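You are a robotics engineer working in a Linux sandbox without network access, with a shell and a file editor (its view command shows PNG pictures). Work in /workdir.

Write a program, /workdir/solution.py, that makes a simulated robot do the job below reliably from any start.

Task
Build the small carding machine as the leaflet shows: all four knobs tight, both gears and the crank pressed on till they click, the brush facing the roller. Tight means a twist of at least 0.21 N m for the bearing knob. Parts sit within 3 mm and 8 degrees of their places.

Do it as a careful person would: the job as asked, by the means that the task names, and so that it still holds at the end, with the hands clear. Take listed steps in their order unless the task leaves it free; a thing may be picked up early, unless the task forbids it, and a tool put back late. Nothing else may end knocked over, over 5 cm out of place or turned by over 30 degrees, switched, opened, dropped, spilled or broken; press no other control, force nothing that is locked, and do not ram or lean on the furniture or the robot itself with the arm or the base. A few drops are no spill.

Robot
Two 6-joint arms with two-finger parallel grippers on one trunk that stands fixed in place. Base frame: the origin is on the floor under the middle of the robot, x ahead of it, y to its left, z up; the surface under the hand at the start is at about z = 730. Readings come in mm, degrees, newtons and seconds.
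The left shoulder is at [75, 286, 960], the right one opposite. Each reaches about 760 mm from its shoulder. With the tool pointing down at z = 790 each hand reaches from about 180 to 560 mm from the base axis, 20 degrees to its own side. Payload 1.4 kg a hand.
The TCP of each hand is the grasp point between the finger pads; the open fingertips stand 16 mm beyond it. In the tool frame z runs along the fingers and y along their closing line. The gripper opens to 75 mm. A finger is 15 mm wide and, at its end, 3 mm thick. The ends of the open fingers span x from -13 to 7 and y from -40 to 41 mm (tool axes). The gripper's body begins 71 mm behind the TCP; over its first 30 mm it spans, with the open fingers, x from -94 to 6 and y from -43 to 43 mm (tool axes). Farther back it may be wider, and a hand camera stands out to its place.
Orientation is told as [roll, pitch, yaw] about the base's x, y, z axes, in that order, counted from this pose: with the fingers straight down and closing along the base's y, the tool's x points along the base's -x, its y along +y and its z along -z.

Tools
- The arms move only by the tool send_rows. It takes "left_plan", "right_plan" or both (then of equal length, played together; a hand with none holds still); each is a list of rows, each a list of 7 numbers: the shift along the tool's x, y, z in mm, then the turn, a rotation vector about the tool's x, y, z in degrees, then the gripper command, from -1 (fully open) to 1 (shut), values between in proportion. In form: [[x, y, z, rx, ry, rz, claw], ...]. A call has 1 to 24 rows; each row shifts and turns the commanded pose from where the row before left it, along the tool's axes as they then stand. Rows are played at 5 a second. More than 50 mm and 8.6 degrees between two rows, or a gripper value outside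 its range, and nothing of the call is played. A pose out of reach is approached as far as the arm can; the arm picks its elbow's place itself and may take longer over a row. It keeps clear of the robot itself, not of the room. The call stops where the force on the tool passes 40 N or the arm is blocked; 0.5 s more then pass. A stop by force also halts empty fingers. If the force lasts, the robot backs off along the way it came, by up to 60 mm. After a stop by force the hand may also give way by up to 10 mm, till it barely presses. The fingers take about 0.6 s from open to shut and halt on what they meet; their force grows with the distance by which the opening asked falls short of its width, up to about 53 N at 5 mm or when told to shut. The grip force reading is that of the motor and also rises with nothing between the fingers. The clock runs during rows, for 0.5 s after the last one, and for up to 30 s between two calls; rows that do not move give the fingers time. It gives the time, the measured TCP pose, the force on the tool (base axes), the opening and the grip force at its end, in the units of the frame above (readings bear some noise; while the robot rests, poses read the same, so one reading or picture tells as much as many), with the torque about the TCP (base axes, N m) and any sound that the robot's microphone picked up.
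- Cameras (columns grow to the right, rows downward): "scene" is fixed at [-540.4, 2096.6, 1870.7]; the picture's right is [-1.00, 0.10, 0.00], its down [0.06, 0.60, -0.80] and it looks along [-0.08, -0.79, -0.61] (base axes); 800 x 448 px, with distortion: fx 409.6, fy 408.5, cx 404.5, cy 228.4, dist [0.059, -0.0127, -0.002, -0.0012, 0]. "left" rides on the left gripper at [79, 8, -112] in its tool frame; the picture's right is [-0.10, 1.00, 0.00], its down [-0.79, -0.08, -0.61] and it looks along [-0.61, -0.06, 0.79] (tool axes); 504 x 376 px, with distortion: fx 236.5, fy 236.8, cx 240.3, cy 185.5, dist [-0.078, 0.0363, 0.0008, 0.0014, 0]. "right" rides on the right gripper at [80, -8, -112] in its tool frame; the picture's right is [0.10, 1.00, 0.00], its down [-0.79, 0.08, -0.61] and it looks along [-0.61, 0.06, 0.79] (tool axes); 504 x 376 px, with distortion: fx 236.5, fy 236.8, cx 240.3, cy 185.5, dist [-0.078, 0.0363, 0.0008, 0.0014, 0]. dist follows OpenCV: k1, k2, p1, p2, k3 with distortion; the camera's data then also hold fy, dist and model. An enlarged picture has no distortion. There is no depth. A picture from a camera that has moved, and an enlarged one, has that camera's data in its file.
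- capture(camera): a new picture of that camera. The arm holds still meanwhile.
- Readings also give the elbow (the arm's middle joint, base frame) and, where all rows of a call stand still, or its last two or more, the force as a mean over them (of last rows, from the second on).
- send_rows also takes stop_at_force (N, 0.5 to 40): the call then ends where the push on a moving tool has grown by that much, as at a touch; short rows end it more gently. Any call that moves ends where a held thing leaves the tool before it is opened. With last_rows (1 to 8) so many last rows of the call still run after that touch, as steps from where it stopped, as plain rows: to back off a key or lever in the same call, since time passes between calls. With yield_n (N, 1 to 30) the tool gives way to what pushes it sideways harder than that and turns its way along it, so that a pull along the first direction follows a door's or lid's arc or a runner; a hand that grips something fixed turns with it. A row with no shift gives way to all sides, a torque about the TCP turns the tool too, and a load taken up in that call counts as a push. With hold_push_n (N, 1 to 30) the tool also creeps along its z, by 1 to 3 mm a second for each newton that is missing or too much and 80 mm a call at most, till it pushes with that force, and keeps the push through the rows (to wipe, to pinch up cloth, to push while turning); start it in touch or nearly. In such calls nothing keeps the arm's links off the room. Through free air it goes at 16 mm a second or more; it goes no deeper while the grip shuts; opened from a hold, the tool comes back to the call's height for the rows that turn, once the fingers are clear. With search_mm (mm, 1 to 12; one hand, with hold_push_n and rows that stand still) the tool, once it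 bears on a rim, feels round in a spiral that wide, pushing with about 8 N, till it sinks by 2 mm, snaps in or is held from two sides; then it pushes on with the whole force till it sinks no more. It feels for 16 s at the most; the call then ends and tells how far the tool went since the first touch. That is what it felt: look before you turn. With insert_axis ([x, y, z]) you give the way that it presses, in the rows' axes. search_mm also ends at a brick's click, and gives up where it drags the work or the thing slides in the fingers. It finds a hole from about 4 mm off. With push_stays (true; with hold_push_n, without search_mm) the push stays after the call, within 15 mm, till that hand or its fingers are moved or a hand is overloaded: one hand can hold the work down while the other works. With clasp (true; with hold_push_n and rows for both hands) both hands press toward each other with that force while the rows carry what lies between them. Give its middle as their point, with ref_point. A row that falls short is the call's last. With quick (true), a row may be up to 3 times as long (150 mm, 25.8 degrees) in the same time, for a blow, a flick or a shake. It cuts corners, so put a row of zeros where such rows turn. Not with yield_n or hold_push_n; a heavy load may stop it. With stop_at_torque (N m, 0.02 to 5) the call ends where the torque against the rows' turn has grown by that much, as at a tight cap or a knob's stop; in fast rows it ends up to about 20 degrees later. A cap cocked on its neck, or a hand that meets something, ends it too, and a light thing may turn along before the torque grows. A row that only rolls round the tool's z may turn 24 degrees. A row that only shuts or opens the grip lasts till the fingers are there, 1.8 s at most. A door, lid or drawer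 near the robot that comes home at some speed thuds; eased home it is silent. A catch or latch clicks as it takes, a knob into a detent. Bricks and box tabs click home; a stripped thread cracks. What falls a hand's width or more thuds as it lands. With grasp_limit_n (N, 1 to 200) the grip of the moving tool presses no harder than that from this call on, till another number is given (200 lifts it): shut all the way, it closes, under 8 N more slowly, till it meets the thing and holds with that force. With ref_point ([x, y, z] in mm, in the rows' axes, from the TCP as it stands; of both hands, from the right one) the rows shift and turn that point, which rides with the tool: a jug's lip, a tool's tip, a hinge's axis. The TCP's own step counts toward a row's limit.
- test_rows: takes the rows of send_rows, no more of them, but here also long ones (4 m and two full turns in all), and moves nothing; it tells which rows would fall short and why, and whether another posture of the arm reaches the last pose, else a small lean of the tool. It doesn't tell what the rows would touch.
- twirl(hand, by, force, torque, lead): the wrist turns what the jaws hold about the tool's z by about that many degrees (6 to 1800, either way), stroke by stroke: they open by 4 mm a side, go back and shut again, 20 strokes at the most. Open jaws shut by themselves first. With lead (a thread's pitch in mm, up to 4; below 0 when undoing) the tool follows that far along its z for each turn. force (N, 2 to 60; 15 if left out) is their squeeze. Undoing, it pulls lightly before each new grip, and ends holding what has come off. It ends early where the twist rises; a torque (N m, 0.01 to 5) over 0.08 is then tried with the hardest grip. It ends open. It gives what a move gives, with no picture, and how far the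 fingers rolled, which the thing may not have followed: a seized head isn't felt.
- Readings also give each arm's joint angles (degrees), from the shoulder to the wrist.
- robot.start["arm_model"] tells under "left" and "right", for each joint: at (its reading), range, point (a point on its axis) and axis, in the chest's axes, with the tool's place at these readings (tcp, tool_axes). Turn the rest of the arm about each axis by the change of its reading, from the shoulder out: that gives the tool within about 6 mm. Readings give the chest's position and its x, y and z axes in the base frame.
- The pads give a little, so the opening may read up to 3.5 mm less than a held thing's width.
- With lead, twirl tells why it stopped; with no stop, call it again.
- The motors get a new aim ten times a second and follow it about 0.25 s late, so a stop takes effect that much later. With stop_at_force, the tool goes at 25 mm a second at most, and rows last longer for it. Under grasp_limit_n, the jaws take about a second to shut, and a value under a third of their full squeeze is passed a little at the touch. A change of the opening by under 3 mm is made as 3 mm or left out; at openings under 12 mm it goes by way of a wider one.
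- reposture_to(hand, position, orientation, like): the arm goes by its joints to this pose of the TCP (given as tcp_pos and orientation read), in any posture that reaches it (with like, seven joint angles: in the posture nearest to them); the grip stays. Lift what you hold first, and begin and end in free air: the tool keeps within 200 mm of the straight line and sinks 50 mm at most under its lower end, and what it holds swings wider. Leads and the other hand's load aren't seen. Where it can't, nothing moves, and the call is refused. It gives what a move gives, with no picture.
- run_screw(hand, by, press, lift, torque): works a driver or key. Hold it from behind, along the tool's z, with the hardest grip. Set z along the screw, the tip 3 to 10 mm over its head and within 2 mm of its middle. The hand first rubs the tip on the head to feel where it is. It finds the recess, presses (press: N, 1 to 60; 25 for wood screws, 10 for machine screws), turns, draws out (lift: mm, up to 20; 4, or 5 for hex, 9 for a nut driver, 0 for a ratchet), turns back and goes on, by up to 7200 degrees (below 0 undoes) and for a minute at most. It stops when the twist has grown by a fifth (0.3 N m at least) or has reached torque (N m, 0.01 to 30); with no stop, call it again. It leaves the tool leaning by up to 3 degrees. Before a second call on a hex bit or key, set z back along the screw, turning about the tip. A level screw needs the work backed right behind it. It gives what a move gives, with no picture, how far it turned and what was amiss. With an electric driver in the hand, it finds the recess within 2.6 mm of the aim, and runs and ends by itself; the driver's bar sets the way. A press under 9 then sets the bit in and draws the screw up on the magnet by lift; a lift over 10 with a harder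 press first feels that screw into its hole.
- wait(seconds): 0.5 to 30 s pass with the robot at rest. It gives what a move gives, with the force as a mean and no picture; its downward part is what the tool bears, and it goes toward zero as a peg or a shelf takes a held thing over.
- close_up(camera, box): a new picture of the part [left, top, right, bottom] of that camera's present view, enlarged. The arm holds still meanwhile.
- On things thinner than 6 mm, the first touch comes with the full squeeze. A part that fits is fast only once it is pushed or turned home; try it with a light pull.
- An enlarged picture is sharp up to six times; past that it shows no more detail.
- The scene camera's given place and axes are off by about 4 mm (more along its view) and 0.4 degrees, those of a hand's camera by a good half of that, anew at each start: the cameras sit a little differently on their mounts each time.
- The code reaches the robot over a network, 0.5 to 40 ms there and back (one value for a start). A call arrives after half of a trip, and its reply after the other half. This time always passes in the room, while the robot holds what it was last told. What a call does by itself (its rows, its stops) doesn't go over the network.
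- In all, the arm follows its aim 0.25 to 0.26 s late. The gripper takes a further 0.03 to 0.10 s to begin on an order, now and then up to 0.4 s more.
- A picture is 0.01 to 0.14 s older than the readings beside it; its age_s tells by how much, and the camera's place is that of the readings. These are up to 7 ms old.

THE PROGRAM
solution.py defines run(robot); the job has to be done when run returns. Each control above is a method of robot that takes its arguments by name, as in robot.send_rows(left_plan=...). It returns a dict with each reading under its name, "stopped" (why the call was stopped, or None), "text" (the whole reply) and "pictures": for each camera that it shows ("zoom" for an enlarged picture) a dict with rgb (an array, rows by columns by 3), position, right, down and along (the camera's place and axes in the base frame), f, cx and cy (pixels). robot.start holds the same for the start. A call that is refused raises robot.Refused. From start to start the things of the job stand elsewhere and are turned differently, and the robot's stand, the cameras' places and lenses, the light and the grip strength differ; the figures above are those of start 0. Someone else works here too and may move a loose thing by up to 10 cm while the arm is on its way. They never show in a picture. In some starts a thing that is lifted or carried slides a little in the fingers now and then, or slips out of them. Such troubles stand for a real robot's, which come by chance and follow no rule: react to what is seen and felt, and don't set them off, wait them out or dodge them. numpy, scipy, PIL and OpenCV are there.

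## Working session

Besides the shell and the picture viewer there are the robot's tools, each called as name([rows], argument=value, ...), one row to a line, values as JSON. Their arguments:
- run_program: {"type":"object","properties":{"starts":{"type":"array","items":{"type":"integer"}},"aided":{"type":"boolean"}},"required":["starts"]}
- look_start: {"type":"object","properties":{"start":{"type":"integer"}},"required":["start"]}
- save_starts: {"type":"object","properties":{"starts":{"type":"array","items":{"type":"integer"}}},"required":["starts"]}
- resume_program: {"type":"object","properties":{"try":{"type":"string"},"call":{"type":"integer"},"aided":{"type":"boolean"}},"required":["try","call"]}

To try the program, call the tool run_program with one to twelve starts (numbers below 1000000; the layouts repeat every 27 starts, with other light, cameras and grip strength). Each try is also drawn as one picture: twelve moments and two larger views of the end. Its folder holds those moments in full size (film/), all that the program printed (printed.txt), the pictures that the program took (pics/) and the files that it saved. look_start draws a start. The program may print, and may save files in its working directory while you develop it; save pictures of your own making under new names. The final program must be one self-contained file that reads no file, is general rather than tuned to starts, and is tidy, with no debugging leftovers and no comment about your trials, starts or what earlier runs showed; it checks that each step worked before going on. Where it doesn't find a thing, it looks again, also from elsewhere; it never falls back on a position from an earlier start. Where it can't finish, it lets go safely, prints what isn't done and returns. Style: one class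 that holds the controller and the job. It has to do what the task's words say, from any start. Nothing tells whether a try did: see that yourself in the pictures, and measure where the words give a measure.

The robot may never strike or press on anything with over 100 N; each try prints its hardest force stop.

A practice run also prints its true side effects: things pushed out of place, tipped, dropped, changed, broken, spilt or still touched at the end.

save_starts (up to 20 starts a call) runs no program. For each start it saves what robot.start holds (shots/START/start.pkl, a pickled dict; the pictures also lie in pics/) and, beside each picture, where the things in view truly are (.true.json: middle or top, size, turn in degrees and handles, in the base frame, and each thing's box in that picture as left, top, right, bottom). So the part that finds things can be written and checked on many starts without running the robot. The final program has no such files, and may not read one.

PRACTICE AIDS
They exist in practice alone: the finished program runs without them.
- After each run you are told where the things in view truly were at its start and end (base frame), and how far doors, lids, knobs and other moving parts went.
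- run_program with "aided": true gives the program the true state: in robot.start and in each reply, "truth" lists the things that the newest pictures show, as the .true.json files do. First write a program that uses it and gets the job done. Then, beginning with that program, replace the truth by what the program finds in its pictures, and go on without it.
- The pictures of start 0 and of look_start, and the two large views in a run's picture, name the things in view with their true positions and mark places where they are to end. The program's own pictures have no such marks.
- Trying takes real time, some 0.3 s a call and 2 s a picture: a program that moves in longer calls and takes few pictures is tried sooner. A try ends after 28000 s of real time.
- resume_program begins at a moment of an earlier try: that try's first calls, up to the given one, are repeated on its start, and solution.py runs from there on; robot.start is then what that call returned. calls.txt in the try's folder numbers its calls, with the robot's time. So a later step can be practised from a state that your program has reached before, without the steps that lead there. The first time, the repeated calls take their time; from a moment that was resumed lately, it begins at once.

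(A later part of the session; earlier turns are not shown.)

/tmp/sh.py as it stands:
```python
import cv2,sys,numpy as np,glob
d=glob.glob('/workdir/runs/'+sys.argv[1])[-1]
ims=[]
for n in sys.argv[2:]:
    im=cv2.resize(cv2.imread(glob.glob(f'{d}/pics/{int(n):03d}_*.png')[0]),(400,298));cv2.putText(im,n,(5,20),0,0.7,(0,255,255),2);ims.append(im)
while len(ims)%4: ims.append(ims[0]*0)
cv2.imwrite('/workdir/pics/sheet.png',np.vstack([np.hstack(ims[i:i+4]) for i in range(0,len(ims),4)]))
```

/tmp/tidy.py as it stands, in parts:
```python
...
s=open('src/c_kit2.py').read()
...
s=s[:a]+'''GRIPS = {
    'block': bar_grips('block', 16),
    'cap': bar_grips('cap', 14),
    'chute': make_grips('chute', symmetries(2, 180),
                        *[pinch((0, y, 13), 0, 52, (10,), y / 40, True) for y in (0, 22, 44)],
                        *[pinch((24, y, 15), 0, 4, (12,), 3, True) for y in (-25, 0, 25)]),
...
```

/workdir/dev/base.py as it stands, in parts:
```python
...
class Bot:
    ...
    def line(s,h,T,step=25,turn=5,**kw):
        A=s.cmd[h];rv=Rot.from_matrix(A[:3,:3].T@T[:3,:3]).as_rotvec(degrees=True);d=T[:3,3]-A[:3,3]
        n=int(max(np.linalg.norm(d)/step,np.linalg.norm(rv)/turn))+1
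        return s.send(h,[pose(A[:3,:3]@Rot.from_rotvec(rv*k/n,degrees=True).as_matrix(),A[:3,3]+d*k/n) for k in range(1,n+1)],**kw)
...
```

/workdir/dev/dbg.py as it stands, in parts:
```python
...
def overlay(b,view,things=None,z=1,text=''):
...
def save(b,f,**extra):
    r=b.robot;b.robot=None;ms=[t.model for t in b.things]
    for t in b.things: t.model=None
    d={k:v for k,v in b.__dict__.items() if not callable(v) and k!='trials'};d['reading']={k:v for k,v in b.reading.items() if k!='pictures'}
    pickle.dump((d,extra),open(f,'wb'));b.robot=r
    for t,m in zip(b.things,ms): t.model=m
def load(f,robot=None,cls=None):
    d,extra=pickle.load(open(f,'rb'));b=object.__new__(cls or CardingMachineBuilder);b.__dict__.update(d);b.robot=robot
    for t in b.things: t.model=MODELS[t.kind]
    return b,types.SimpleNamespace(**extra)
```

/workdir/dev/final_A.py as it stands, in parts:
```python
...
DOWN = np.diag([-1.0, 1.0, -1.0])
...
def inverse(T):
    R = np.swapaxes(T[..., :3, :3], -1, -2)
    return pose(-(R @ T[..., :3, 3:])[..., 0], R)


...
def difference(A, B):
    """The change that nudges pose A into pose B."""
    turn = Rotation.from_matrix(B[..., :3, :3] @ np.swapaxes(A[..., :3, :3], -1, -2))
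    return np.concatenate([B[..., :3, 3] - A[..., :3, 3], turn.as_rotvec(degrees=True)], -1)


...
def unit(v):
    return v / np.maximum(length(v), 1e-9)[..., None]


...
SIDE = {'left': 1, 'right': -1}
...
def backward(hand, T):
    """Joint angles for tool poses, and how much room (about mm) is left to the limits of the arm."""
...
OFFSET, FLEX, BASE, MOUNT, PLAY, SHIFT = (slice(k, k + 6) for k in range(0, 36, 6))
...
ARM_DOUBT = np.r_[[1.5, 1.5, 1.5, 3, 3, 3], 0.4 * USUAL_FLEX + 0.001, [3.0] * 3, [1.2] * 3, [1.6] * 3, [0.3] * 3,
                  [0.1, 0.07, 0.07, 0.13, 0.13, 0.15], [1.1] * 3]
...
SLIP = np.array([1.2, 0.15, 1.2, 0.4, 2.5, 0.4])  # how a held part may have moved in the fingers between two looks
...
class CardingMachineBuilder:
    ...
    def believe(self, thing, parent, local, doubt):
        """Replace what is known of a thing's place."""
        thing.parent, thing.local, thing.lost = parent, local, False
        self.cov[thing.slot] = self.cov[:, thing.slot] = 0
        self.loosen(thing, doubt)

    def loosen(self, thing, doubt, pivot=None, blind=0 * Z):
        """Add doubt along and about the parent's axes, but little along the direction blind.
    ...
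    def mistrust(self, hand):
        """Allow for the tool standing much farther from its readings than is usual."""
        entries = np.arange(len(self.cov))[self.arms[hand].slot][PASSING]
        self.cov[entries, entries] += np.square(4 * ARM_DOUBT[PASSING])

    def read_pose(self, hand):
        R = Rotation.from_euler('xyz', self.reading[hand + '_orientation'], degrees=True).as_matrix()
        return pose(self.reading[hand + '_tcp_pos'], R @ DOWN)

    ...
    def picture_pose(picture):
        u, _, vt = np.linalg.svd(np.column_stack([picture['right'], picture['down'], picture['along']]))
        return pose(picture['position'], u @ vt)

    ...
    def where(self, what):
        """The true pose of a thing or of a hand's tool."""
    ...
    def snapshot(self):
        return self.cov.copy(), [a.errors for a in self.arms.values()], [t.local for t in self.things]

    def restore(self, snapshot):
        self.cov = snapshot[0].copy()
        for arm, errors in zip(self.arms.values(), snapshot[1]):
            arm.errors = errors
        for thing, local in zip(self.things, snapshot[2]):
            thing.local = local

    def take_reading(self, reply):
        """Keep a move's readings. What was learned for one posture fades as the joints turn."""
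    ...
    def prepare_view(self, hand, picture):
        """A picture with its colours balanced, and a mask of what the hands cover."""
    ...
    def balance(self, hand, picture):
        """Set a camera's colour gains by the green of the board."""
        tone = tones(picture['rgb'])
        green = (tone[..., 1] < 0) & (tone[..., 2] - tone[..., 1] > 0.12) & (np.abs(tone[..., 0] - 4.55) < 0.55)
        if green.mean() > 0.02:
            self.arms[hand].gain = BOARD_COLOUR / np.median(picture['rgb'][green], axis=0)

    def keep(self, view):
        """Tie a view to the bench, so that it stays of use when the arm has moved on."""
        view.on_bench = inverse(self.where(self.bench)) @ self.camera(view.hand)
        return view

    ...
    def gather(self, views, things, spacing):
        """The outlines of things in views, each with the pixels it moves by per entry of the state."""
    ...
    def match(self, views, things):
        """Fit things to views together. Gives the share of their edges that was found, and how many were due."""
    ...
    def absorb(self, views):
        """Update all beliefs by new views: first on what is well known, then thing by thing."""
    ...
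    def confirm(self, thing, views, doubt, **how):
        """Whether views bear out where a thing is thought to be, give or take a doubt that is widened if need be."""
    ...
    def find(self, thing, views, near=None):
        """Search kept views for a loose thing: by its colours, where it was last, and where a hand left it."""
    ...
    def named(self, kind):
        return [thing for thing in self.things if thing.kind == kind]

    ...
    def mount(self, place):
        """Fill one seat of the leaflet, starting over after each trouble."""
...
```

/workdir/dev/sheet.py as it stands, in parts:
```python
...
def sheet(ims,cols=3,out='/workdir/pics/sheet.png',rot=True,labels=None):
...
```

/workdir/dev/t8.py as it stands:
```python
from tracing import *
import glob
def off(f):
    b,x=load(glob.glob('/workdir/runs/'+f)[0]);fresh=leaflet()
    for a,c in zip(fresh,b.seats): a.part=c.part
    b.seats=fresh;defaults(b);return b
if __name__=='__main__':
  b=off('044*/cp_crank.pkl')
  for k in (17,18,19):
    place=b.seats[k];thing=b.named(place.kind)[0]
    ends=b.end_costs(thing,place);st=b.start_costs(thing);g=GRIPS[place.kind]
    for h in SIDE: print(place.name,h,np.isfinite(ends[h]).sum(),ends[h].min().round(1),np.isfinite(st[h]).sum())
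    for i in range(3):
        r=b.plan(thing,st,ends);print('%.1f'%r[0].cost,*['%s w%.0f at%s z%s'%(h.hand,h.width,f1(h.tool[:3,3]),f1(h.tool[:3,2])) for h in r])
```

View /workdir/pics/sheet.png

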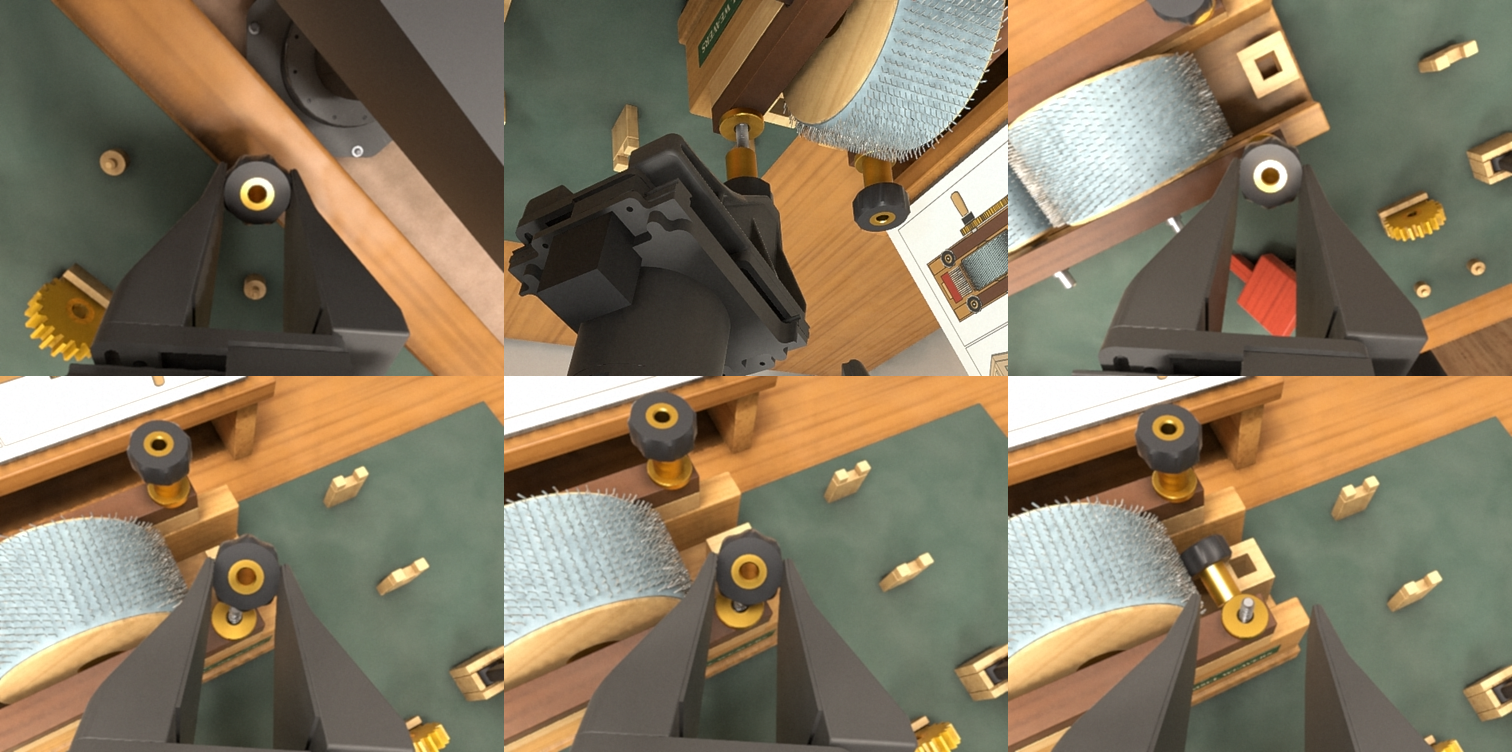

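```bash
cd /workdir; for s in 1 28 55 82 109 136; do ls -d runs/*_start$s/cp_near_right_knob.pkl 2>/dev/null; done; cat dev/t24.py; cat dev/dbg.py | head -60; sed -n 80,200p dev/tracing.py; cat runs/068_start163/pics/918_zoom.json
```

```text
runs/056_start28/cp_near_right_knob.pkl
runs/063_start109/cp_near_right_knob.pkl
"""offline: rebuild views of a run at given call numbers"""
from t8 import *
from t17 import loadp
import json
from PIL import Image
def setread(b,P,n):
    rd=dict(b.reading)
    for hand in SIDE:
        ps=[p for p in P if p['hand']==hand and p['n']<=n]
        if not ps: continue
        p=ps[-1];T=p['pose']
        rd[hand+'_tcp_pos']=T[:3,3];rd[hand+'_orientation']=Rotation.from_matrix(T[:3,:3]@DOWN.T).as_euler('xyz',degrees=True)
        rd[hand+'_joint angles']=np.insert(p['q'],2,0);rd[hand+'_width']=p['width']
    b.take_reading(rd)
def picture(run,n):
    calls=[int(l.split()[0]) for l in open('/workdir/runs/%s/calls.txt'%run) if 'close_up' in l]
    nums=sorted(int(os.path.basename(f).split('_')[0]) for f in glob.glob('/workdir/runs/%s/pics/*_zoom.png'%run))
    f='/workdir/runs/%s/pics/%03d_zoom'%(run,nums[calls.index(n)]);d=json.load(open(f+'.json'));d['rgb']=np.array(Image.open(f+'.png').convert('RGB'));return d
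def views_at(b,run,calls,keep=True):
    P=loadp('/workdir/runs/%s/plays.pkl'%run);out=[]
    for n in calls:
        setread(b,P,n);pic=picture(run,n)
        hand=min(SIDE,key=lambda h:length(b.camera(h)[:3,3]-pic['position']))
        v=b.prepare_view(hand,pic)
        if keep: b.absorb([v]);b.keep(v)
        out.append(v)
    return out
def notch2(self,thing,T,views,show=False):
    notches, total = thing.model.notches, 0.0
    for view in views if notches else ():
        camera = self.eye(view)
        points = carry(T, notches.point + np.array([0, -12, 12, -24, 24])[:, None, None] * Y)
        rays, seen = points - camera[:3, 3], carry(inverse(camera), points)
        pixels = self.project(view, seen)
        free = self.first_hits(camera[:3, 3], rays.reshape(-1, 3), without=[thing])[0].reshape(5, -1) > 1
        shown = (free & self.in_view(view, pixels))[:3].all(0)
        facing = -(notches.normal @ T[:3, :3].T * unit(rays[0])).sum(1)
        tone = tones(cv2.remap(cv2.GaussianBlur(view.rgb,(0,0),1.0), np.float32(pixels), None, cv2.INTER_LINEAR))* [1, 1.5, 1.5]
        contrast = length((tone[1:3] - tone[0])).min(0)
        plain = length(tone[3:]-tone[1:3]).min(0)
        weight = np.clip(facing * view.f / np.maximum(seen[0, :, 2], 1) - 0.25, 0, 1) * shown
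        if show: print('   w%.1f contrast %.3f plain %.3f'%(weight.sum(),weight@contrast/max(weight.sum(),1e-9),weight@plain/max(weight.sum(),1e-9)),np.histogram(contrast,[0,.02,.04,.07,.1,.15,.3,9],weights=weight)[0].round(1))
        total += weight @ (np.clip((contrast-plain) / 0.12,0, 1) - 0.25)
    return total
if __name__=='__main__':
  for run,cp,calls,near in (('054_start5','cp_near_cap.pkl',(522,524),(609,-423)),('054_start5','cp_far_cap.pkl',(452,454),(545,-388)),('054_start5','cp_near_cap_again.pkl',(590,592),(539,-50))):
    b=off(run+'/'+cp);thing=min(b.named('cap'),key=lambda t:length(carry(t.local,[t.model.centre])[0,:2]+[540,-30]-near))
    vs=views_at(b,run,calls);centre=pose(thing.model.centre)
    for R in thing.model.guises:
        t=b.try_pose(thing,b.where(thing)@centre@pose(R=R)@inverse(centre),vs,[1.5,1.5,1,3,3,1]);n=b.notch_evidence(thing,t.pose,vs)
        print(calls,'up',f1(t.pose[:3,2]),'z %.1f edges %.1f notch %.1f new %.1f'%(t.pose[2,3],t.evidence-n,n,notch2(b,thing,t.pose,vs,True)))
import sys,pickle,time,os,types
sys.path.insert(0,'/workdir/dev')
import job
from job import *
from sheet import sheet
np.set_printoptions(precision=2,suppress=True,linewidth=170)
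def overlay(b,view,things=None,z=1,text=''):
    im=cv2.resize(np.clip(view.rgb,0,255).astype(np.uint8)[...,::-1],None,fx=z,fy=z)
    cs,_=cv2.findContours(cv2.resize(view.covered,None,fx=z,fy=z),cv2.RETR_LIST,cv2.CHAIN_APPROX_NONE);cv2.drawContours(im,cs,-1,(120,0,120),1)
    for t in things or [t for t in b.things if not t.lost]:
        l=b.outline(view,t,3/z)
        if l is None: continue
        lk,pl=b.edge_profiles(view,l,.5);hit=(lk*(np.abs(pl)<1.5)).max(1)
        for u,h in zip(l.pixel,hit):
            im[int((u[1]+.5)*z),int((u[0]+.5)*z)]=(255,255,0) if h>.25 else (255,0,255)
    im=np.ascontiguousarray(im[::-1,::-1]);cv2.putText(im,text,(4,im.shape[0]-6),0,.45,(0,255,255),1)
    return im
def save(b,f,**extra):
    r=b.robot;b.robot=None;ms=[t.model for t in b.things]
    for t in b.things: t.model=None
    d={k:v for k,v in b.__dict__.items() if not callable(v) and k!='trials'};d['reading']={k:v for k,v in b.reading.items() if k!='pictures'}
    pickle.dump((d,extra),open(f,'wb'));b.robot=r
    for t,m in zip(b.things,ms): t.model=m
def load(f,robot=None,cls=None):
    d,extra=pickle.load(open(f,'rb'));b=object.__new__(cls or CardingMachineBuilder);b.__dict__.update(d);b.robot=robot
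    for t in b.things: t.model=MODELS[t.kind]
    return b,types.SimpleNamespace(**extra)
        s.trials=[];return r
    def try_pose(s,*a):
        r=super().try_pose(*a)
        if sys._getframe(2).f_code.co_name=='review' or sys._getframe(1).f_code.co_name=='review': s.log('trial ev %.1f sup %.2f par %.2f'%(r.evidence,r.support,r.parallax),'at',f1(difference(a[1],r.pose)))
        s.trials=getattr(s,'trials',[])[-4:]+[r];return r
    def draw_out(s,thing,way):
        h=thing.parent;a=s.where(h);super().draw_out(thing,way);s.log('drawn out',thing.kind,'by',f1((s.where(h)-a)[:3,3]),'F',f1(s.reading[h+'_ft_force']),'lag %.1f'%((shifted(a,way)-s.where(h))[:3,3]@unit(way)))
    def mistrust(s,hand):
        s.log('mistrust',hand);super().mistrust(hand)
    def stud_grip(s,stud,way):
        r=super().stud_grip(stud,way);s.log('stud',f1(stud),'way',f1(way),r[0],'at',f1(r[1][:3,3]),'z',f1(r[1][:3,2]),'y',f1(r[1][:3,1]));return r
    def trace(s,hand,tools,efforts=0.0,**o):
        r=super().trace(hand,tools,efforts,**o)
        if sys._getframe(1).f_code.co_name=='haul': s.log('drawn; left',f1(difference(s.where(hand),tools[-1])),'effort',f1(np.atleast_2d(efforts)[-1]),'F',f1(s.reading[hand+'_ft_force']))
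        return r
    def fit_part(s,place):
        s.checkpoint(place.name if not hasattr(place,'tried') else place.name+' again');place.tried=1;return super().fit_part(place)
    def checkpoint(s,name):
        s.log('real %.0f'%(time.time()-s.robot.t0),{k:round(v) for k,v in s.robot.spent.items()});s.log('CHECKPOINT',name);save(s,'cp_%s.pkl'%name.replace(' ','_'),n=s.robot.n)
def wrap(name):
    def f(s,*a,**k):
        d=[x.name if hasattr(x,'name') else x.kind if hasattr(x,'kind') else x for x in a if isinstance(x,str) or hasattr(x,'kind')]
        for x in a:
            if hasattr(x,'slot'): s.focus=x
        s.log('>',name,*d);s.depth+=1
        try:
            r=getattr(CardingMachineBuilder,name)(s,*a,**k)
            if name=='find_frame': s.log('frame at',f1(difference(FRAME_HOME,s.frame.local)))
            return r
        except Trouble as e:
            if not getattr(e,'told',0): s.log('TROUBLE',e);e.told=1;s.troubles=getattr(s,'troubles',0)+1;save(s,'cp_t%d.pkl'%s.troubles,n=s.robot.n);s.log('CHECKPOINT t%d'%s.troubles)
            raise
        finally: s.depth-=1
    setattr(Traced,name,f)
for n in 'find_frame check clear_away move_frame mount put_down inspect survey grasp hand_over engage release review screw press drag recover relocate'.split():
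    if hasattr(CardingMachineBuilder,n): wrap(n)
def defaults(b):
    b.__dict__.setdefault('used_grips',[])
    b.__dict__.setdefault('whim',np.zeros(3))
    for t in b.things: t.__dict__.setdefault('margin',0.0);t.__dict__.setdefault('parallax',0.0)
def begin(robot,cp=None):
    r=Counter(robot)
    if not cp: return Traced(r)
    b,x=load(cp,r,Traced);r.n=x.n;b.depth=0
    fresh=leaflet()
    for a,c in zip(fresh,b.seats): a.part=c.part
    b.seats=fresh;b.clicked=False;defaults(b)
    return b
{"position": [481.4, -24.4, 1028.6], "right": [-0.4617, -0.8866, 0.0288], "down": [-0.8269, 0.4418, 0.3479], "along": [-0.3211, 0.1368, -0.9371], "f": 371.5, "cx": 263.4, "cy": 210.9, "age_s": 0.031}
```

save_starts(starts=[163])

```text
shots/163: start.pkl, pics/000_scene.true.json, pics/000_right.true.json, pics/000_left.true.json
```

```bash
cd /workdir; head -30 dev/t8.py; ls runs/068_start163/pics | sort -n | head -8
```

```text
from tracing import *
import glob
def off(f):
    b,x=load(glob.glob('/workdir/runs/'+f)[0]);fresh=leaflet()
    for a,c in zip(fresh,b.seats): a.part=c.part
    b.seats=fresh;defaults(b);return b
if __name__=='__main__':
  b=off('044*/cp_crank.pkl')
  for k in (17,18,19):
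    place=b.seats[k];thing=b.named(place.kind)[0]
    ends=b.end_costs(thing,place);st=b.start_costs(thing);g=GRIPS[place.kind]
    for h in SIDE: print(place.name,h,np.isfinite(ends[h]).sum(),ends[h].min().round(1),np.isfinite(st[h]).sum())
    for i in range(3):
        r=b.plan(thing,st,ends);print('%.1f'%r[0].cost,*['%s w%.0f at%s z%s'%(h.hand,h.width,f1(h.tool[:3,3]),f1(h.tool[:3,2])) for h in r])
000_left.json
000_left.png
000_right.json
000_right.png
000_scene.json
000_scene.png
001_zoom.json
001_zoom.png
```

```bash
cd /workdir/dev; cat > t40.py <<'E'
"""offline: rebuild views of a self-contained run from its pictures"""
from t24 import *
def adopt(b,start):
    st=pickle.load(open(f'/workdir/shots/{start}/start.pkl','rb'));keep=b.reading;b.reading=st
    for h in SIDE:
        a=b.arms[h];a.lens=st['pictures'][h];a.mount=inverse(b.read_pose(h))@b.picture_pose(a.lens)
        idx=np.arange(len(b.cov))[a.slot][MOUNT];a.errors=a.errors.copy();a.errors[MOUNT]=0;b.cov[idx]=0;b.cov[:,idx]=0;b.cov[idx,idx]=ARM_DOUBT[MOUNT]**2
    b.reading=keep
def pic(run,n):
    f='/workdir/runs/%s/pics/%03d_zoom'%(run,n);d=json.load(open(f+'.json'));d['rgb']=np.array(Image.open(f+'.png').convert('RGB'));return d
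def place_arm(b,hand,p,width=None):
    T=b.picture_pose(p)@inverse(b.arms[hand].mount);rd=dict(b.reading)
    rd[hand+'_tcp_pos']=T[:3,3];rd[hand+'_orientation']=Rotation.from_matrix(T[:3,:3]@DOWN.T).as_euler('xyz',degrees=True)
    rd[hand+'_joint angles']=np.insert(backward(hand,T)[0],2,0)
    if width: rd[hand+'_width']=width
    b.take_reading(rd)
def views(b,run,**ns):
    ps={h:pic(run,n) for h,n in ns.items()}
    for h,p in ps.items(): place_arm(b,h,p)
    return [b.prepare_view(h,p) for h,p in ps.items()]
if __name__=='__main__':
    run='068_start163';b=off('063_start109/cp_near_right_knob.pkl');adopt(b,163)
    b.balance('left',pic(run,1));b.balance('right',pic(run,2))
    place=b.seats[14];knob=[t for t in b.named('knob') if not any(t is s.part for s in b.seats)][0]
    print(place.name,f1(b.where(knob)[:3,3]))
    b.loosen(b.frame,[2,2,0,0,0,.5])
    for kw in (dict(left=833,right=834),dict(left=838,right=839)):
        vs=views(b,run,**kw);b.absorb(vs);print('frame',b.frame.support)
    vs=[]
    for n in (898,900):
        v=views(b,run,right=n);b.absorb(v);vs.append(b.keep(v[0]))
    print(b.find(knob,vs),f1(b.where(knob)[:3,3]),f1(b.where(knob)[:3,2]),knob.support)
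    for n in (904,906):
        v=views(b,run,right=n);b.reading['right_width']=38;b.loosen(knob,[1,1,.5,1,1,1]);b.absorb(v);print(n,knob.support)
    b.believe(knob,'right',inverse(b.where('right'))@b.where(knob),[.1]*6);b.loosen(knob,[0.5, 0.4, 0.5, 0.8, 1, 0.8],10*Z);b.arms['right'].load=knob;b.arms['right'].width=28
    b.reading['right_width']=27
    print('local',f1(knob.local[:3,3]),f1(knob.local[:3,2]))
    save(b,'/tmp/k163.pkl')
E
export PYTHONPATH=/workdir/dev; python3 t40.py
cat > /tmp/k.py <<'E'
from t40 import *
run='068_start163';b,_=load('/tmp/k163.pkl');knob=b.arms['right'].load
ims=[]
oa=b.absorb
def ab(vs):
    l=knob.local;oa(vs);print('   absorb sup %.2f mass %.0f'%(knob.support,knob.mass),f1(difference(l,knob.local)))
b.absorb=ab
for kw in (dict(right=911),dict(left=917,right=918)):
    vs=views(b,run,**kw)
    aside = sum(line.worth.sum() for line in b.gather([v for v in vs if v.hand != 'right'], [knob], 5))
    blind = unit(b.arms['right'].mount[:3, 3] - 10 * Z) * (aside < 10)
    print(kw,'aside',aside,b.confirm(knob,vs,SLIP,pivot=10*Z,blind=blind),f1(knob.local[:3,3]),f1(knob.local[:3,2]),'world up',f1(b.where(knob)[:3,2]))
    ims+=[overlay(b,v) for v in vs]
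cv2.imwrite('/workdir/pics/sheet.png',np.hstack(ims))
E
python3 /tmp/k.py
```

```text
Traceback (most recent call last):
  File "/workdir/dev/t40.py", line 2, in <module>
    from t24 import *
  File "/workdir/dev/t24.py", line 2, in <module>
    from t8 import *
  File "/workdir/dev/t8.py", line 1, in <module>
    from tracing import *
  File "/workdir/dev/tracing.py", line 2, in <module>
    from dbg import *
  File "/workdir/dev/dbg.py", line 3, in <module>
    import job
  File "/workdir/dev/job.py", line 12, in <module>
    import cv2
ModuleNotFoundError: No module named 'cv2'
Traceback (most recent call last):
  File "/tmp/k.py", line 1, in <module>
    from t40 import *
  File "/workdir/dev/t40.py", line 2, in <module>
    from t24 import *
  File "/workdir/dev/t24.py", line 2, in <module>
    from t8 import *
  File "/workdir/dev/t8.py", line 1, in <module>
    from tracing import *
  File "/workdir/dev/tracing.py", line 2, in <module>
    from dbg import *
  File "/workdir/dev/dbg.py", line 3, in <module>
    import job
  File "/workdir/dev/job.py", line 12, in <module>
    import cv2
ModuleNotFoundError: No module named 'cv2'
```

View /workdir/pics/sheet.png

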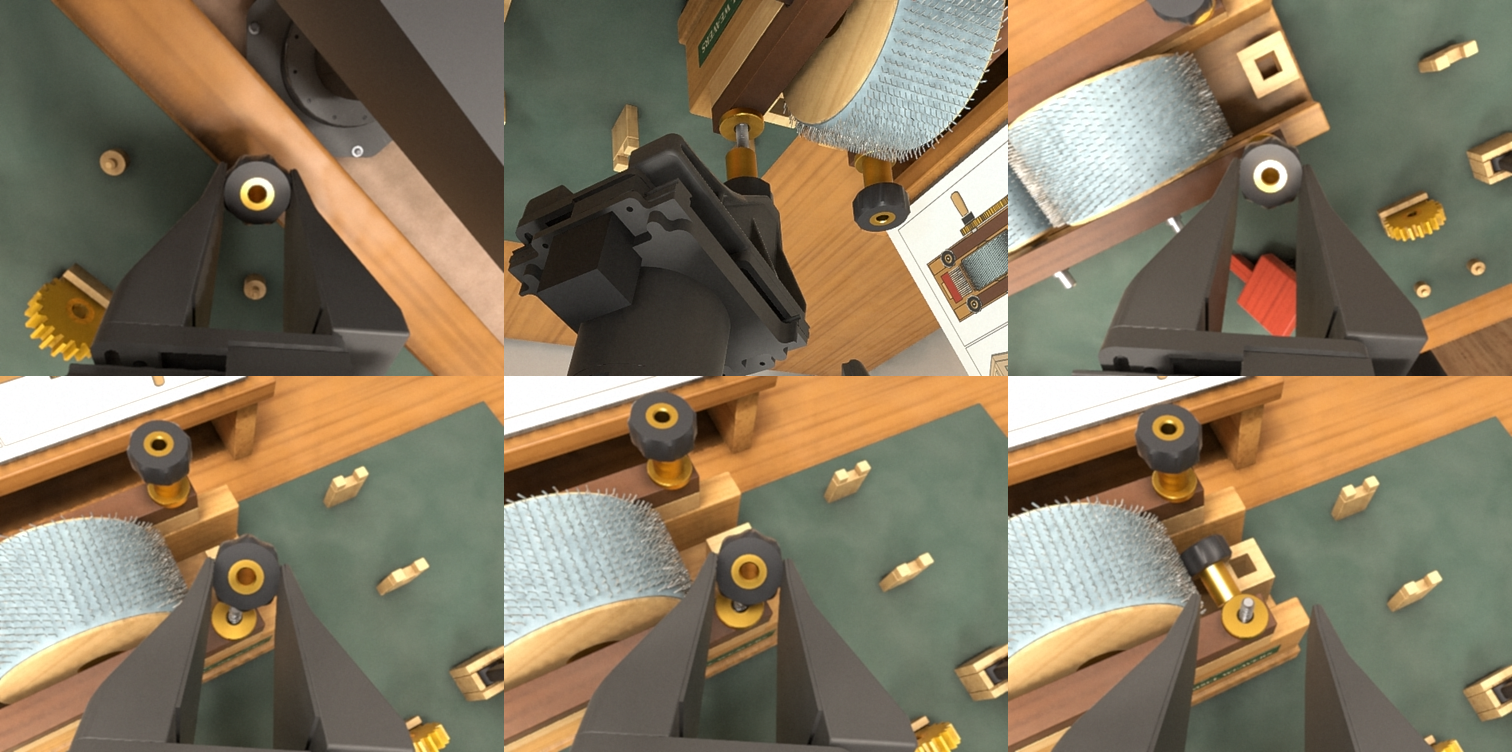

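```bash
cd /workdir/dev; export PYTHONPATH=/workdir/dev:$PYTHONPATH; python3 t40.py && python3 /tmp/k.py
```

```text
near right knob [212.7 -64.3 731.0]
frame 0.7949832790317417
frame 0.8557078889913831
True [212.7 -64.3 731.0] [-0.0 -0.0 1.0] 0.7170501487108043
904 0.7196549296019468
906 0.7222508295859407
local [-11.5 1.5 34.1] [0.3 -0.0 -0.9]
   absorb sup 0.86 mass 50 [-0.4 0.1 -0.3 0.0 -0.0 -0.0]
{'right': 911} aside 0 True [-11.9 1.7 33.9] [0.3 -0.0 -0.9] world up [-0.0 -0.0 1.0]
   absorb sup 0.41 mass 61 [2.3 -0.6 1.8 0.8 1.1 0.4]
   absorb sup 0.57 mass 64 [8.9 -1.0 6.3 0.8 9.9 0.7]
   absorb sup 0.75 mass 72 [1.4 -0.3 8.5 -0.1 0.4 -0.4]
{'left': 917, 'right': 918} aside 9.864313653704407 True [-10.5 1.4 42.4] [0.3 -0.0 -0.9] world up [0.0 0.0 1.0]
```

```bash
cd /workdir; cat > /tmp/slips.py <<'E'
import re,glob,numpy as np
rows=[]
for f in sorted(glob.glob('runs/06[1-5]_*/log.txt')):
    L=open(f).read().split('\n');ctx=''
    prev=None
    for i,l in enumerate(L):
        m=re.match(r' *(\d+) +\d+ +> (\w+)',l)
        if m: ctx=m[2]
        m=re.match(r' *(\d+) +\d+ +look#(\d+) (\w+) .*\| ([a-z ]+) ([\d.]+)/(\d+) \[(.*)\]$',l)
        if m and ctx in('engage','grasp','hand_over','put_down'):
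            v=np.array(m[7].split(),float)
            rows.append((f.split('/')[1],int(m[1]),int(m[2]),ctx,m[3],m[4],float(m[5]),int(m[6]),v))
import itertools
n=0;big=0
for k,g in itertools.groupby(rows,key=lambda r:(r[0],r[1],r[5])):
    g=list(g);n+=1
    if g[0][3]=='engage' and (len(g)>1 or np.linalg.norm(g[0][8][:3])>4 or np.linalg.norm(g[0][8][3:])>8):
        big+=1
        print(k[0][:3]+k[0][9:],k[1],k[2][:7],g[0][4],' | '.join('%.2f/%d %.0f %.0f %.0f %.0f°'%(r[6],r[7],r[8][0],r[8][1],r[8][2],r[8][4]) for r in g))
print(n,big)
E
python3 /tmp/slips.py | tail -130
```

```text
061101 369 large r lr 0.42/172 0 -0 0 -0° | 0.68/170 -0 6 4 -6°
063108 384 large r lr 0.45/102 0 -0 -0 0° | 0.40/106 0 0 -0 0° | 0.44/106 0 0 -0 0°
063108 1701 brush rllr 0.46/400 0 0 -0 -0° | 0.44/406 0 0 0 -0° | 0.48/419 0 -0 -1 0°
063108 1714 brush lr 0.39/120 -0 -0 0 0° | 0.37/120 -0 -0 -0 0° | 0.39/132 -0 -0 -0 0°
063108 1732 brush rllr 0.50/447 0 -0 -0 0° | 0.50/481 0 -0 0 -0° | 0.48/388 0 0 -0 -0°
063108 1741 brush lr 0.42/123 -0 0 0 -0° | 0.43/115 0 -0 -0 -0° | 0.34/129 0 -0 -0 -0°
063108 1759 brush rllr 0.51/415 -0 -0 -0 0° | 0.51/421 -0 -0 -0 0° | 0.45/421 0 -0 -0 -0°
063108 1768 brush lr 0.42/124 0 -0 -0 -0° | 0.41/117 0 0 -0 -0° | 0.40/157 0 0 -0 -0°
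063108 1838 brush rllr 0.52/399 -0 -0 -0 -0° | 0.46/390 0 -0 -0 0° | 0.50/391 -0 -0 -0 -0°
063108 1848 brush lr 0.40/114 -0 0 0 0° | 0.41/116 0 0 -0 -0° | 0.45/144 1 0 0 1°
063108 1875 brush lr 0.38/114 -0 -0 -0 -0° | 0.40/106 0 -0 -0 -0° | 0.43/122 0 -0 -0 -0°
063108 1893 brush rllr 0.50/382 0 -0 -1 0° | 0.46/391 0 0 -1 0° | 0.51/385 0 -0 -1 0°
063108 1904 brush lr 0.38/117 -0 0 0 -0° | 0.42/127 0 -0 -0 -0° | 0.36/142 0 -0 -0 -0°
063110 1771 brush lr 0.49/108 0 0 1 -0° | 0.50/126 0 0 2 -0° | 0.49/117 0 0 2 -0°
063114 361 cap lr 0.83/176 -10 0 11 -8°
063114 1277 brush rllr 0.51/448 0 0 -0 -0° | 0.51/446 0 -1 -0 -0° | 0.50/445 0 -0 -0 -0°
063116 1656 brush lr 0.44/122 -0 -0 0 -0° | 0.45/121 1 -0 2 -1° | 0.48/156 1 0 2 -1°
063116 1682 brush lr 0.43/111 -0 -0 0 0° | 0.44/119 -0 -0 -0 0° | 0.43/112 -0 -0 -0 0°
063116 1712 brush lr 0.41/112 0 -0 0 -0° | 0.42/112 0 -0 -0 -0° | 0.42/113 0 -0 -0 -0°
063121 1405 brush rllr 0.52/488 0 0 -1 -0° | 0.52/489 0 0 -1 -0° | 0.53/489 0 0 -1 -0°
063128 446 cap lr 0.96/135 3 0 2 3°
063128 1291 large g lr 0.71/139 -4 -1 -0 -1°
064108 336 large r lr 0.45/119 1 0 0 1° | 0.49/118 1 0 -0 1° | 0.48/118 1 0 -0 1°
065135 318 large r lr 0.32/139 0 0 -0 0° | 0.71/134 11 2 -1 11°
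065135 1653 brush rllr 0.50/398 -0 -0 -0 0° | 0.49/399 -0 0 0 -0° | 0.49/399 -0 0 -0 0°
065135 1662 brush lr 0.43/121 -1 0 1 -2° | 0.43/120 -0 1 1 -3° | 0.46/121 1 -0 1 -1°
065137 446 cap lr 0.94/108 6 1 3 4°
065137 1059 knob lr 0.22/89 -0 -0 -0 0° | 0.89/108 3 -0 8 -1°
065137 1634 brush lr 0.47/114 -0 0 1 -1° | 0.47/129 0 -0 0 1° | 0.51/127 0 -0 1 -1°
065138 534 knob lr 0.77/68 -5 0 3 -4°
065138 1246 brush rllr 0.51/404 0 -0 -0 -0° | 0.51/401 0 -0 -0 -0° | 0.51/399 0 -1 -0 -0°
065140 1593 brush lr 0.50/141 0 -0 0 -1° | 0.52/122 -1 0 1 -4° | 0.51/136 0 -1 0 -0°
065143 321 large r lr 0.34/141 -0 0 -0 -0° | 0.78/131 13 5 0 12°
065143 1421 large g lr 0.39/134 -1 0 1 -1° | 0.72/123 -7 -0 21 -20°
065147 390 cap lr 0.86/161 -2 0 3 -2°
065152 1395 brush lr 0.71/141 -2 0 5 -6°
065155 236 block lr 0.92/143 4 -0 2 4°
065155 327 large r lr 0.50/131 1 -1 -2 1° | 0.80/131 -0 -4 1 -4°
065155 536 cap lr 0.91/190 2 -0 4 3°
065155 1458 crank lr 0.49/30 0 -0 4 3° | 0.60/23 2 -1 -2 -2°
065155 1584 brush lr 0.49/146 0 0 0 0° | 0.45/108 -1 1 1 -3° | 0.46/109 1 1 0 1°
3273 41
```

```bash
cd /workdir/dev; export PYTHONPATH=/workdir/dev:$PYTHONPATH; cat > /tmp/k.py <<'E'
from t40 import *
run='068_start163';b,_=load('/tmp/k163.pkl');knob=b.arms['right'].load
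vs=views(b,run,right=911);b.confirm(knob,vs,SLIP,pivot=10*Z,blind=unit(b.arms['right'].mount[:3, 3] - 10 * Z))
vs=views(b,run,left=917,right=918)
start=b.snapshot();l=knob.local
for bl in (0,1):
  for sh,tu in ((1,1),(6,1),(4,4),(8,8)):
    out=[]
    for seed in range(6):
        b.random=np.random.default_rng(seed);b.restore(start)
        b.loosen(knob,np.repeat([sh,tu],3)*SLIP,pivot=10*Z,blind=unit(b.arms['right'].mount[:3, 3] - 10 * Z)*bl)
        if sh>1: b.mistrust('right')
        b.absorb(vs);d=difference(l,knob.local)
        out.append('%.2f/%.0f e%.0f (%.0f %.0f %.0f°)'%(knob.support,knob.mass,knob.evidence,d[0],d[2],d[4]))
    print(bl,sh,tu,' | '.join(out))
E
python3 /tmp/k.py
```

```text
0 1 1 0.39/62 e0 (3 2 2°) | 0.38/63 e0 (2 3 2°) | 0.43/63 e1 (2 4 2°) | 0.41/64 e1 (2 4 2°) | 0.41/64 e1 (1 4 2°) | 0.40/62 e0 (3 2 2°)
0 6 1 0.81/70 e12 (2 10 2°) | 0.80/68 e11 (2 10 2°) | 0.81/70 e12 (2 10 2°) | 0.82/72 e12 (2 10 2°) | 0.81/69 e12 (2 10 2°) | 0.81/70 e12 (2 10 2°)
0 4 4 0.81/69 e11 (2 10 3°) | 0.81/69 e11 (2 10 3°) | 0.81/69 e11 (2 10 3°) | 0.81/72 e12 (2 10 3°) | 0.81/69 e11 (2 10 3°) | 0.81/69 e12 (2 10 3°)
0 8 8 0.81/70 e12 (2 10 3°) | 0.81/69 e11 (2 10 3°) | 0.81/69 e11 (2 10 3°) | 0.81/71 e11 (2 10 3°) | 0.81/70 e12 (2 10 3°) | 0.81/70 e11 (2 10 3°)
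1 1 1 0.39/61 e0 (2 2 1°) | 0.38/61 e0 (3 2 2°) | 0.38/65 e0 (2 2 1°) | 0.40/62 e1 (2 2 1°) | 0.38/64 e0 (2 2 1°) | 0.39/64 e0 (2 2 1°)
1 6 1 0.66/68 e6 (2 6 -1°) | 0.65/65 e6 (2 6 -1°) | 0.80/72 e11 (2 9 2°) | 0.66/66 e6 (2 5 -2°) | 0.65/65 e5 (2 5 -1°) | 0.80/72 e11 (2 9 2°)
1 4 4 0.57/61 e2 (7 5 6°) | 0.57/62 e2 (7 5 7°) | 0.57/60 e2 (7 5 6°) | 0.56/63 e2 (8 6 7°) | 0.56/61 e2 (7 5 6°) | 0.57/63 e3 (4 4 1°)
1 8 8 0.78/74 e11 (2 9 1°) | 0.61/62 e3 (-12 -4 -32°) | 0.81/71 e11 (2 10 3°) | 0.80/72 e11 (2 9 2°) | 0.61/62 e3 (-12 -4 -32°) | 0.81/71 e11 (2 10 3°)
```

```bash
cd /workdir; sed -n 25,200p runs/068_start166/calls.txt | awk '{printf "%s:%s:%s ", $1,$2,substr($4,1,1)}'; echo; ls runs/068_start166/pics/*.png | sed 's/.*\///;s/_zoom.png//' | sort -n | head -90 | tr '\n' ' '; for s in 4 31 58 85 112 139; do for d in runs/*_start$s; do [ -f $d/printed.txt ] && echo $d $(head -c 300 $d/printed.txt); done; done
```

```text
25:65.8:s 26:69.0:s 27:69.9:s 28:69.9:c 29:71.6:s 30:72.3:s 31:73.0:s 32:73.7:s 33:74.4:s 34:74.4:c 35:75.3:s 36:76.8:s 37:78.1:s 38:78.1:c 39:79.7:s 40:85.2:s 41:87.1:s 42:90.7:s 43:90.7:c 44:90.7:c 45:92.2:s 46:92.2:c 47:92.2:c 48:92.2:c 49:92.2:c 50:92.2:c 51:92.3:c 52:94.5:s 53:95.2:s 54:95.9:s 55:96.6:s 56:97.3:s 57:98.0:s 58:98.8:s 59:100.1:s 60:100.1:c 61:100.1:c 62:101.4:s 63:102.3:s 64:103.8:s 65:103.8:c 66:103.8:c 67:105.9:s 68:109.0:s 69:109.0:c 70:111.8:s 71:111.8:c 72:118.3:s 73:121.5:s 74:122.2:s 75:122.9:s 76:123.0:c 77:124.7:s 78:125.4:s 79:125.4:c 80:126.3:s 81:127.1:s 82:127.8:s 83:128.5:s 84:129.4:s 85:130.5:s 86:130.5:c 87:147.3:s 88:149.7:s 89:152.9:s 90:155.7:s 91:155.7:c 92:158.3:s 93:158.3:c 94:166.2:s 95:166.2:c 96:167.9:s 97:167.9:c 98:170.8:c 99:193.4:s 100:196.1:s 101:196.1:c 102:198.7:s 103:198.7:c 104:201.3:c 105:223.2:s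 106:225.9:s 107:225.9:c 108:228.6:s 109:228.6:c 110:236.6:s 111:236.6:c 112:237.6:s 113:239.3:s 114:240.5:s 115:242.0:s 116:242.9:s 117:245.5:s 118:245.5:c 119:247.9:s 120:247.9:c 121:254.0:s 122:257.8:s 123:258.7:s 124:258.7:c 125:260.4:s 126:261.1:s 127:261.8:s 128:261.8:c 129:263.0:s 130:263.7:s 131:264.6:s 132:265.9:s 133:265.9:c 134:267.1:s 135:271.5:s 136:274.4:s 137:276.1:s 138:279.1:s 139:280.5:s 140:281.4:s 141:284.1:s 142:284.1:c 143:284.1:c 144:285.4:s 145:286.2:s 146:286.2:c 147:286.2:c 148:286.2:c 149:286.2:c 150:287.8:s 151:288.5:s 152:289.2:s 153:290.5:s 154:290.5:c 155:290.5:c 156:293.6:s 157:294.5:s 158:296.0:s 159:296.1:c 160:296.1:c 161:299.7:s 162:300.4:s 163:301.2:s 164:306.4:s 165:307.5:s 166:308.2:s 167:308.2:c 168:309.9:s 169:310.6:s 170:311.3:s 171:311.3:c 172:312.2:s 173:313.1:s 174:314.4:s 175:314.4:c 176:319.1:s 177:320.1:s 178:328.2:s 179:329.1:s 180:331.9:s 181:333.0:s 182:333.8:s 183:333.8:c 184:333.8:c 185:335.6:s 186:336.4:s 187:336.4:c 188:336.4:c 189:337.6:s 190:338.6:s 191:339.5:s 192:341.0:s 193:341.0:c 194:341.0:c 195:344.3:s 196:347.7:s 197:349.9:s 198:350.6:s 199:356.1:s 200:357.2:s 
000_left.png 000_right.png 000_scene.png 001 002 007 010 012 014 017 019 022 024 027 029 034 041 046 053 054 056 057 058 059 060 061 071 072 077 078 082 084 090 094 101 108 110 113 115 116 120 122 123 127 129 132 139 141 146 150 155 165 166 170 171 172 173 178 179 183 184 192 196 200 209 210 213 214 219 220 229 230 234 235 241 242 248 249 251 252 253 254 255 256 264 265 269 270 276 281 runs/007_start4 /workdir/runs/007_start4 left pos [301.6 400.9 999.1] err [ 1.6 0.9 -0.9] dq [ 0.13 0.27 -0.09 -0.31 0.38 0.23] F [1.7, 0.5, 0.3] [0.03, -0.02, -0.02] right pos [ 558.7 -41.1 1010.1] err [-1.3 -1.1 0.1] dq [-0.07 2.47 -5.2 3.7 -0.16 -0.12] F [2.7, 1.3, 1.2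] [-0.02, 0.08, 0.07] left pos
runs/008_start4 2 [470. -30. 790.] 20 35 4 [ 470. -100. 790.] 30 30 6 [470. 40. 790.] 30 45 8 [ 470. -290. 770.] 0 35 10 [ 470. -290. 770.] -35 40 12 [ 325. -280. 780.] 0 30 14 [ 325. -280. 780.] 60 30 16 [ 325. -220. 780.] -60 30 18 [ 260. -170. 750.] 30 15 20 [ 387. -256. 760.] 0 10 22 [ 400. -430. 750.
runs/011_start4 right pos [443.7 -60.7 921.7] err [-1.3 -0.7 1.7] dq [-0.04 -0.12 -0.17 0.45 -0.12 0.36] F [-7.1, -5.2, -2.9] [0.04, -0.03, 0.0] right pos [444.8 -59.4 852.3] err [-0.2 0.6 2.3] dq [-0.01 -0.29 -0.04 0.08 -0.18 0.39] F [-5.8, -3.7, -0.6] [0.03, -0.01, 0.0] right pos [445.4 -59. 803.4] err
runs/012_start4 UNREACHABLE right [445. -40. 920.] [ 38.29 59.28 29.45 91.27 90. -51.71] 0.9906417427851252 [] right pos [446.9 -41. 799.7] err [ 1.9 -1. -0.3] dq [-0.17 0.03 0.01 -0.2 0.12 -0.47] F [2.0, -0.3, 0.3] [0.0, 0.47, 0.07] [] right pos [444.4 -40.7 799.9] err [11.4 -0.7 -0.1] dq [-0.7 0.1
runs/018_start4 True [400.1 -33.21 740.83] left -90 130 [ 0.35 -0.29 -0.89] 0.2 7.8 bench 0.90/294 frame 0.97/97 small roller 0.28/11 large roller 0.88/30 large gear 0.66/59 pick 0.91/20 washer 0.66/22 left 130 130 [ 0.63 -0.23 -0.74] 0.2 9.8 bench 0.77/68 frame 0.92/328 large roller 0.83/112 large gear 0.34/27 le
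runs/058_start58 feed chute: the chute is not where it was The carding machine is built.
```

```bash
cd /workdir; ls runs/068_start160/pics/*.png | sed 's/.*\///;s/_zoom.png//' | sort -n | head -60 | tr '\n' ' '; sed -n 22,130p runs/068_start160/calls.txt | awk '{printf "%s:%s:%s ", $1,$2,substr($4,1,1)}'; python3 /tmp/sh.py 068_start160 $(ls runs/068_start160/pics/*_zoom.png | sed 's/.*\///;s/_zoom.png//' | sort -n | sed -n 11,34p)
```

```text
000_left.png 000_right.png 000_scene.png 001 002 007 010 012 014 017 019 021 024 027 029 036 038 042 053 054 058 059 077 080 082 085 086 090 092 095 097 098 107 108 111 112 124 126 129 143 145 150 155 159 165 166 170 171 172 173 174 183 184 189 190 193 195 201 204 209 22:60.0:c 23:63.2:s 24:63.2:c 25:69.1:s 26:73.8:s 27:74.5:s 28:75.2:s 29:75.3:c 30:77.0:s 31:77.0:c 32:78.5:s 33:79.9:s 34:79.9:c 35:84.8:s 36:86.1:s 37:92.0:s 38:93.0:s 39:96.0:s 40:97.3:s 41:98.0:s 42:98.1:c 43:98.1:c 44:100.3:s 45:101.0:s 46:101.8:s 47:101.8:c 48:101.8:c 49:104.0:s 50:104.7:s 51:105.4:s 52:106.2:s 53:106.9:s 54:107.6:s 55:108.4:s 56:109.5:s 57:110.6:s 58:112.3:s 59:113.9:s 60:118.7:s 61:121.9:s 62:124.9:s 63:124.9:c 64:127.7:s 65:127.7:c 66:132.8:s 67:132.8:c 68:135.9:s 69:135.9:c 70:138.9:c 71:143.6:s 72:146.6:s 73:146.6:c 74:149.3:s 75:149.3:c 76:154.3:s 77:154.3:c 78:157.4:s 79:157.5:c 80:160.4:c 81:165.7:s 82:170.1:s 83:170.9:s 84:175.1:s 85:176.2:s 86:177.0:s 87:177.0:c 88:177.1:c 89:178.7:s 90:179.4:s 91:179.4:c 92:179.5:c 93:181.3:s 94:182.1:s 95:183.2:s 96:184.3:s 97:185.7:s 98:186.7:s 99:191.0:s 100:195.2:s 101:198.2:s 102:198.2:c 103:200.9:s 104:200.9:c 105:207.5:s 106:207.5:c 107:208.8:s 108:209.6:s 109:210.3:s 110:211.1:s 111:211.9:s 112:212.7:s 113:213.4:s 114:215.2:s 115:216.1:s 116:217.4:s 117:218.6:s 118:220.4:s 119:220.4:c 120:224.4:s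 121:224.4:c 122:230.2:s 123:233.5:s 124:234.2:s 125:234.2:c 126:235.9:s 127:236.7:s 128:237.4:s 129:238.2:s 130:238.2:c 
```

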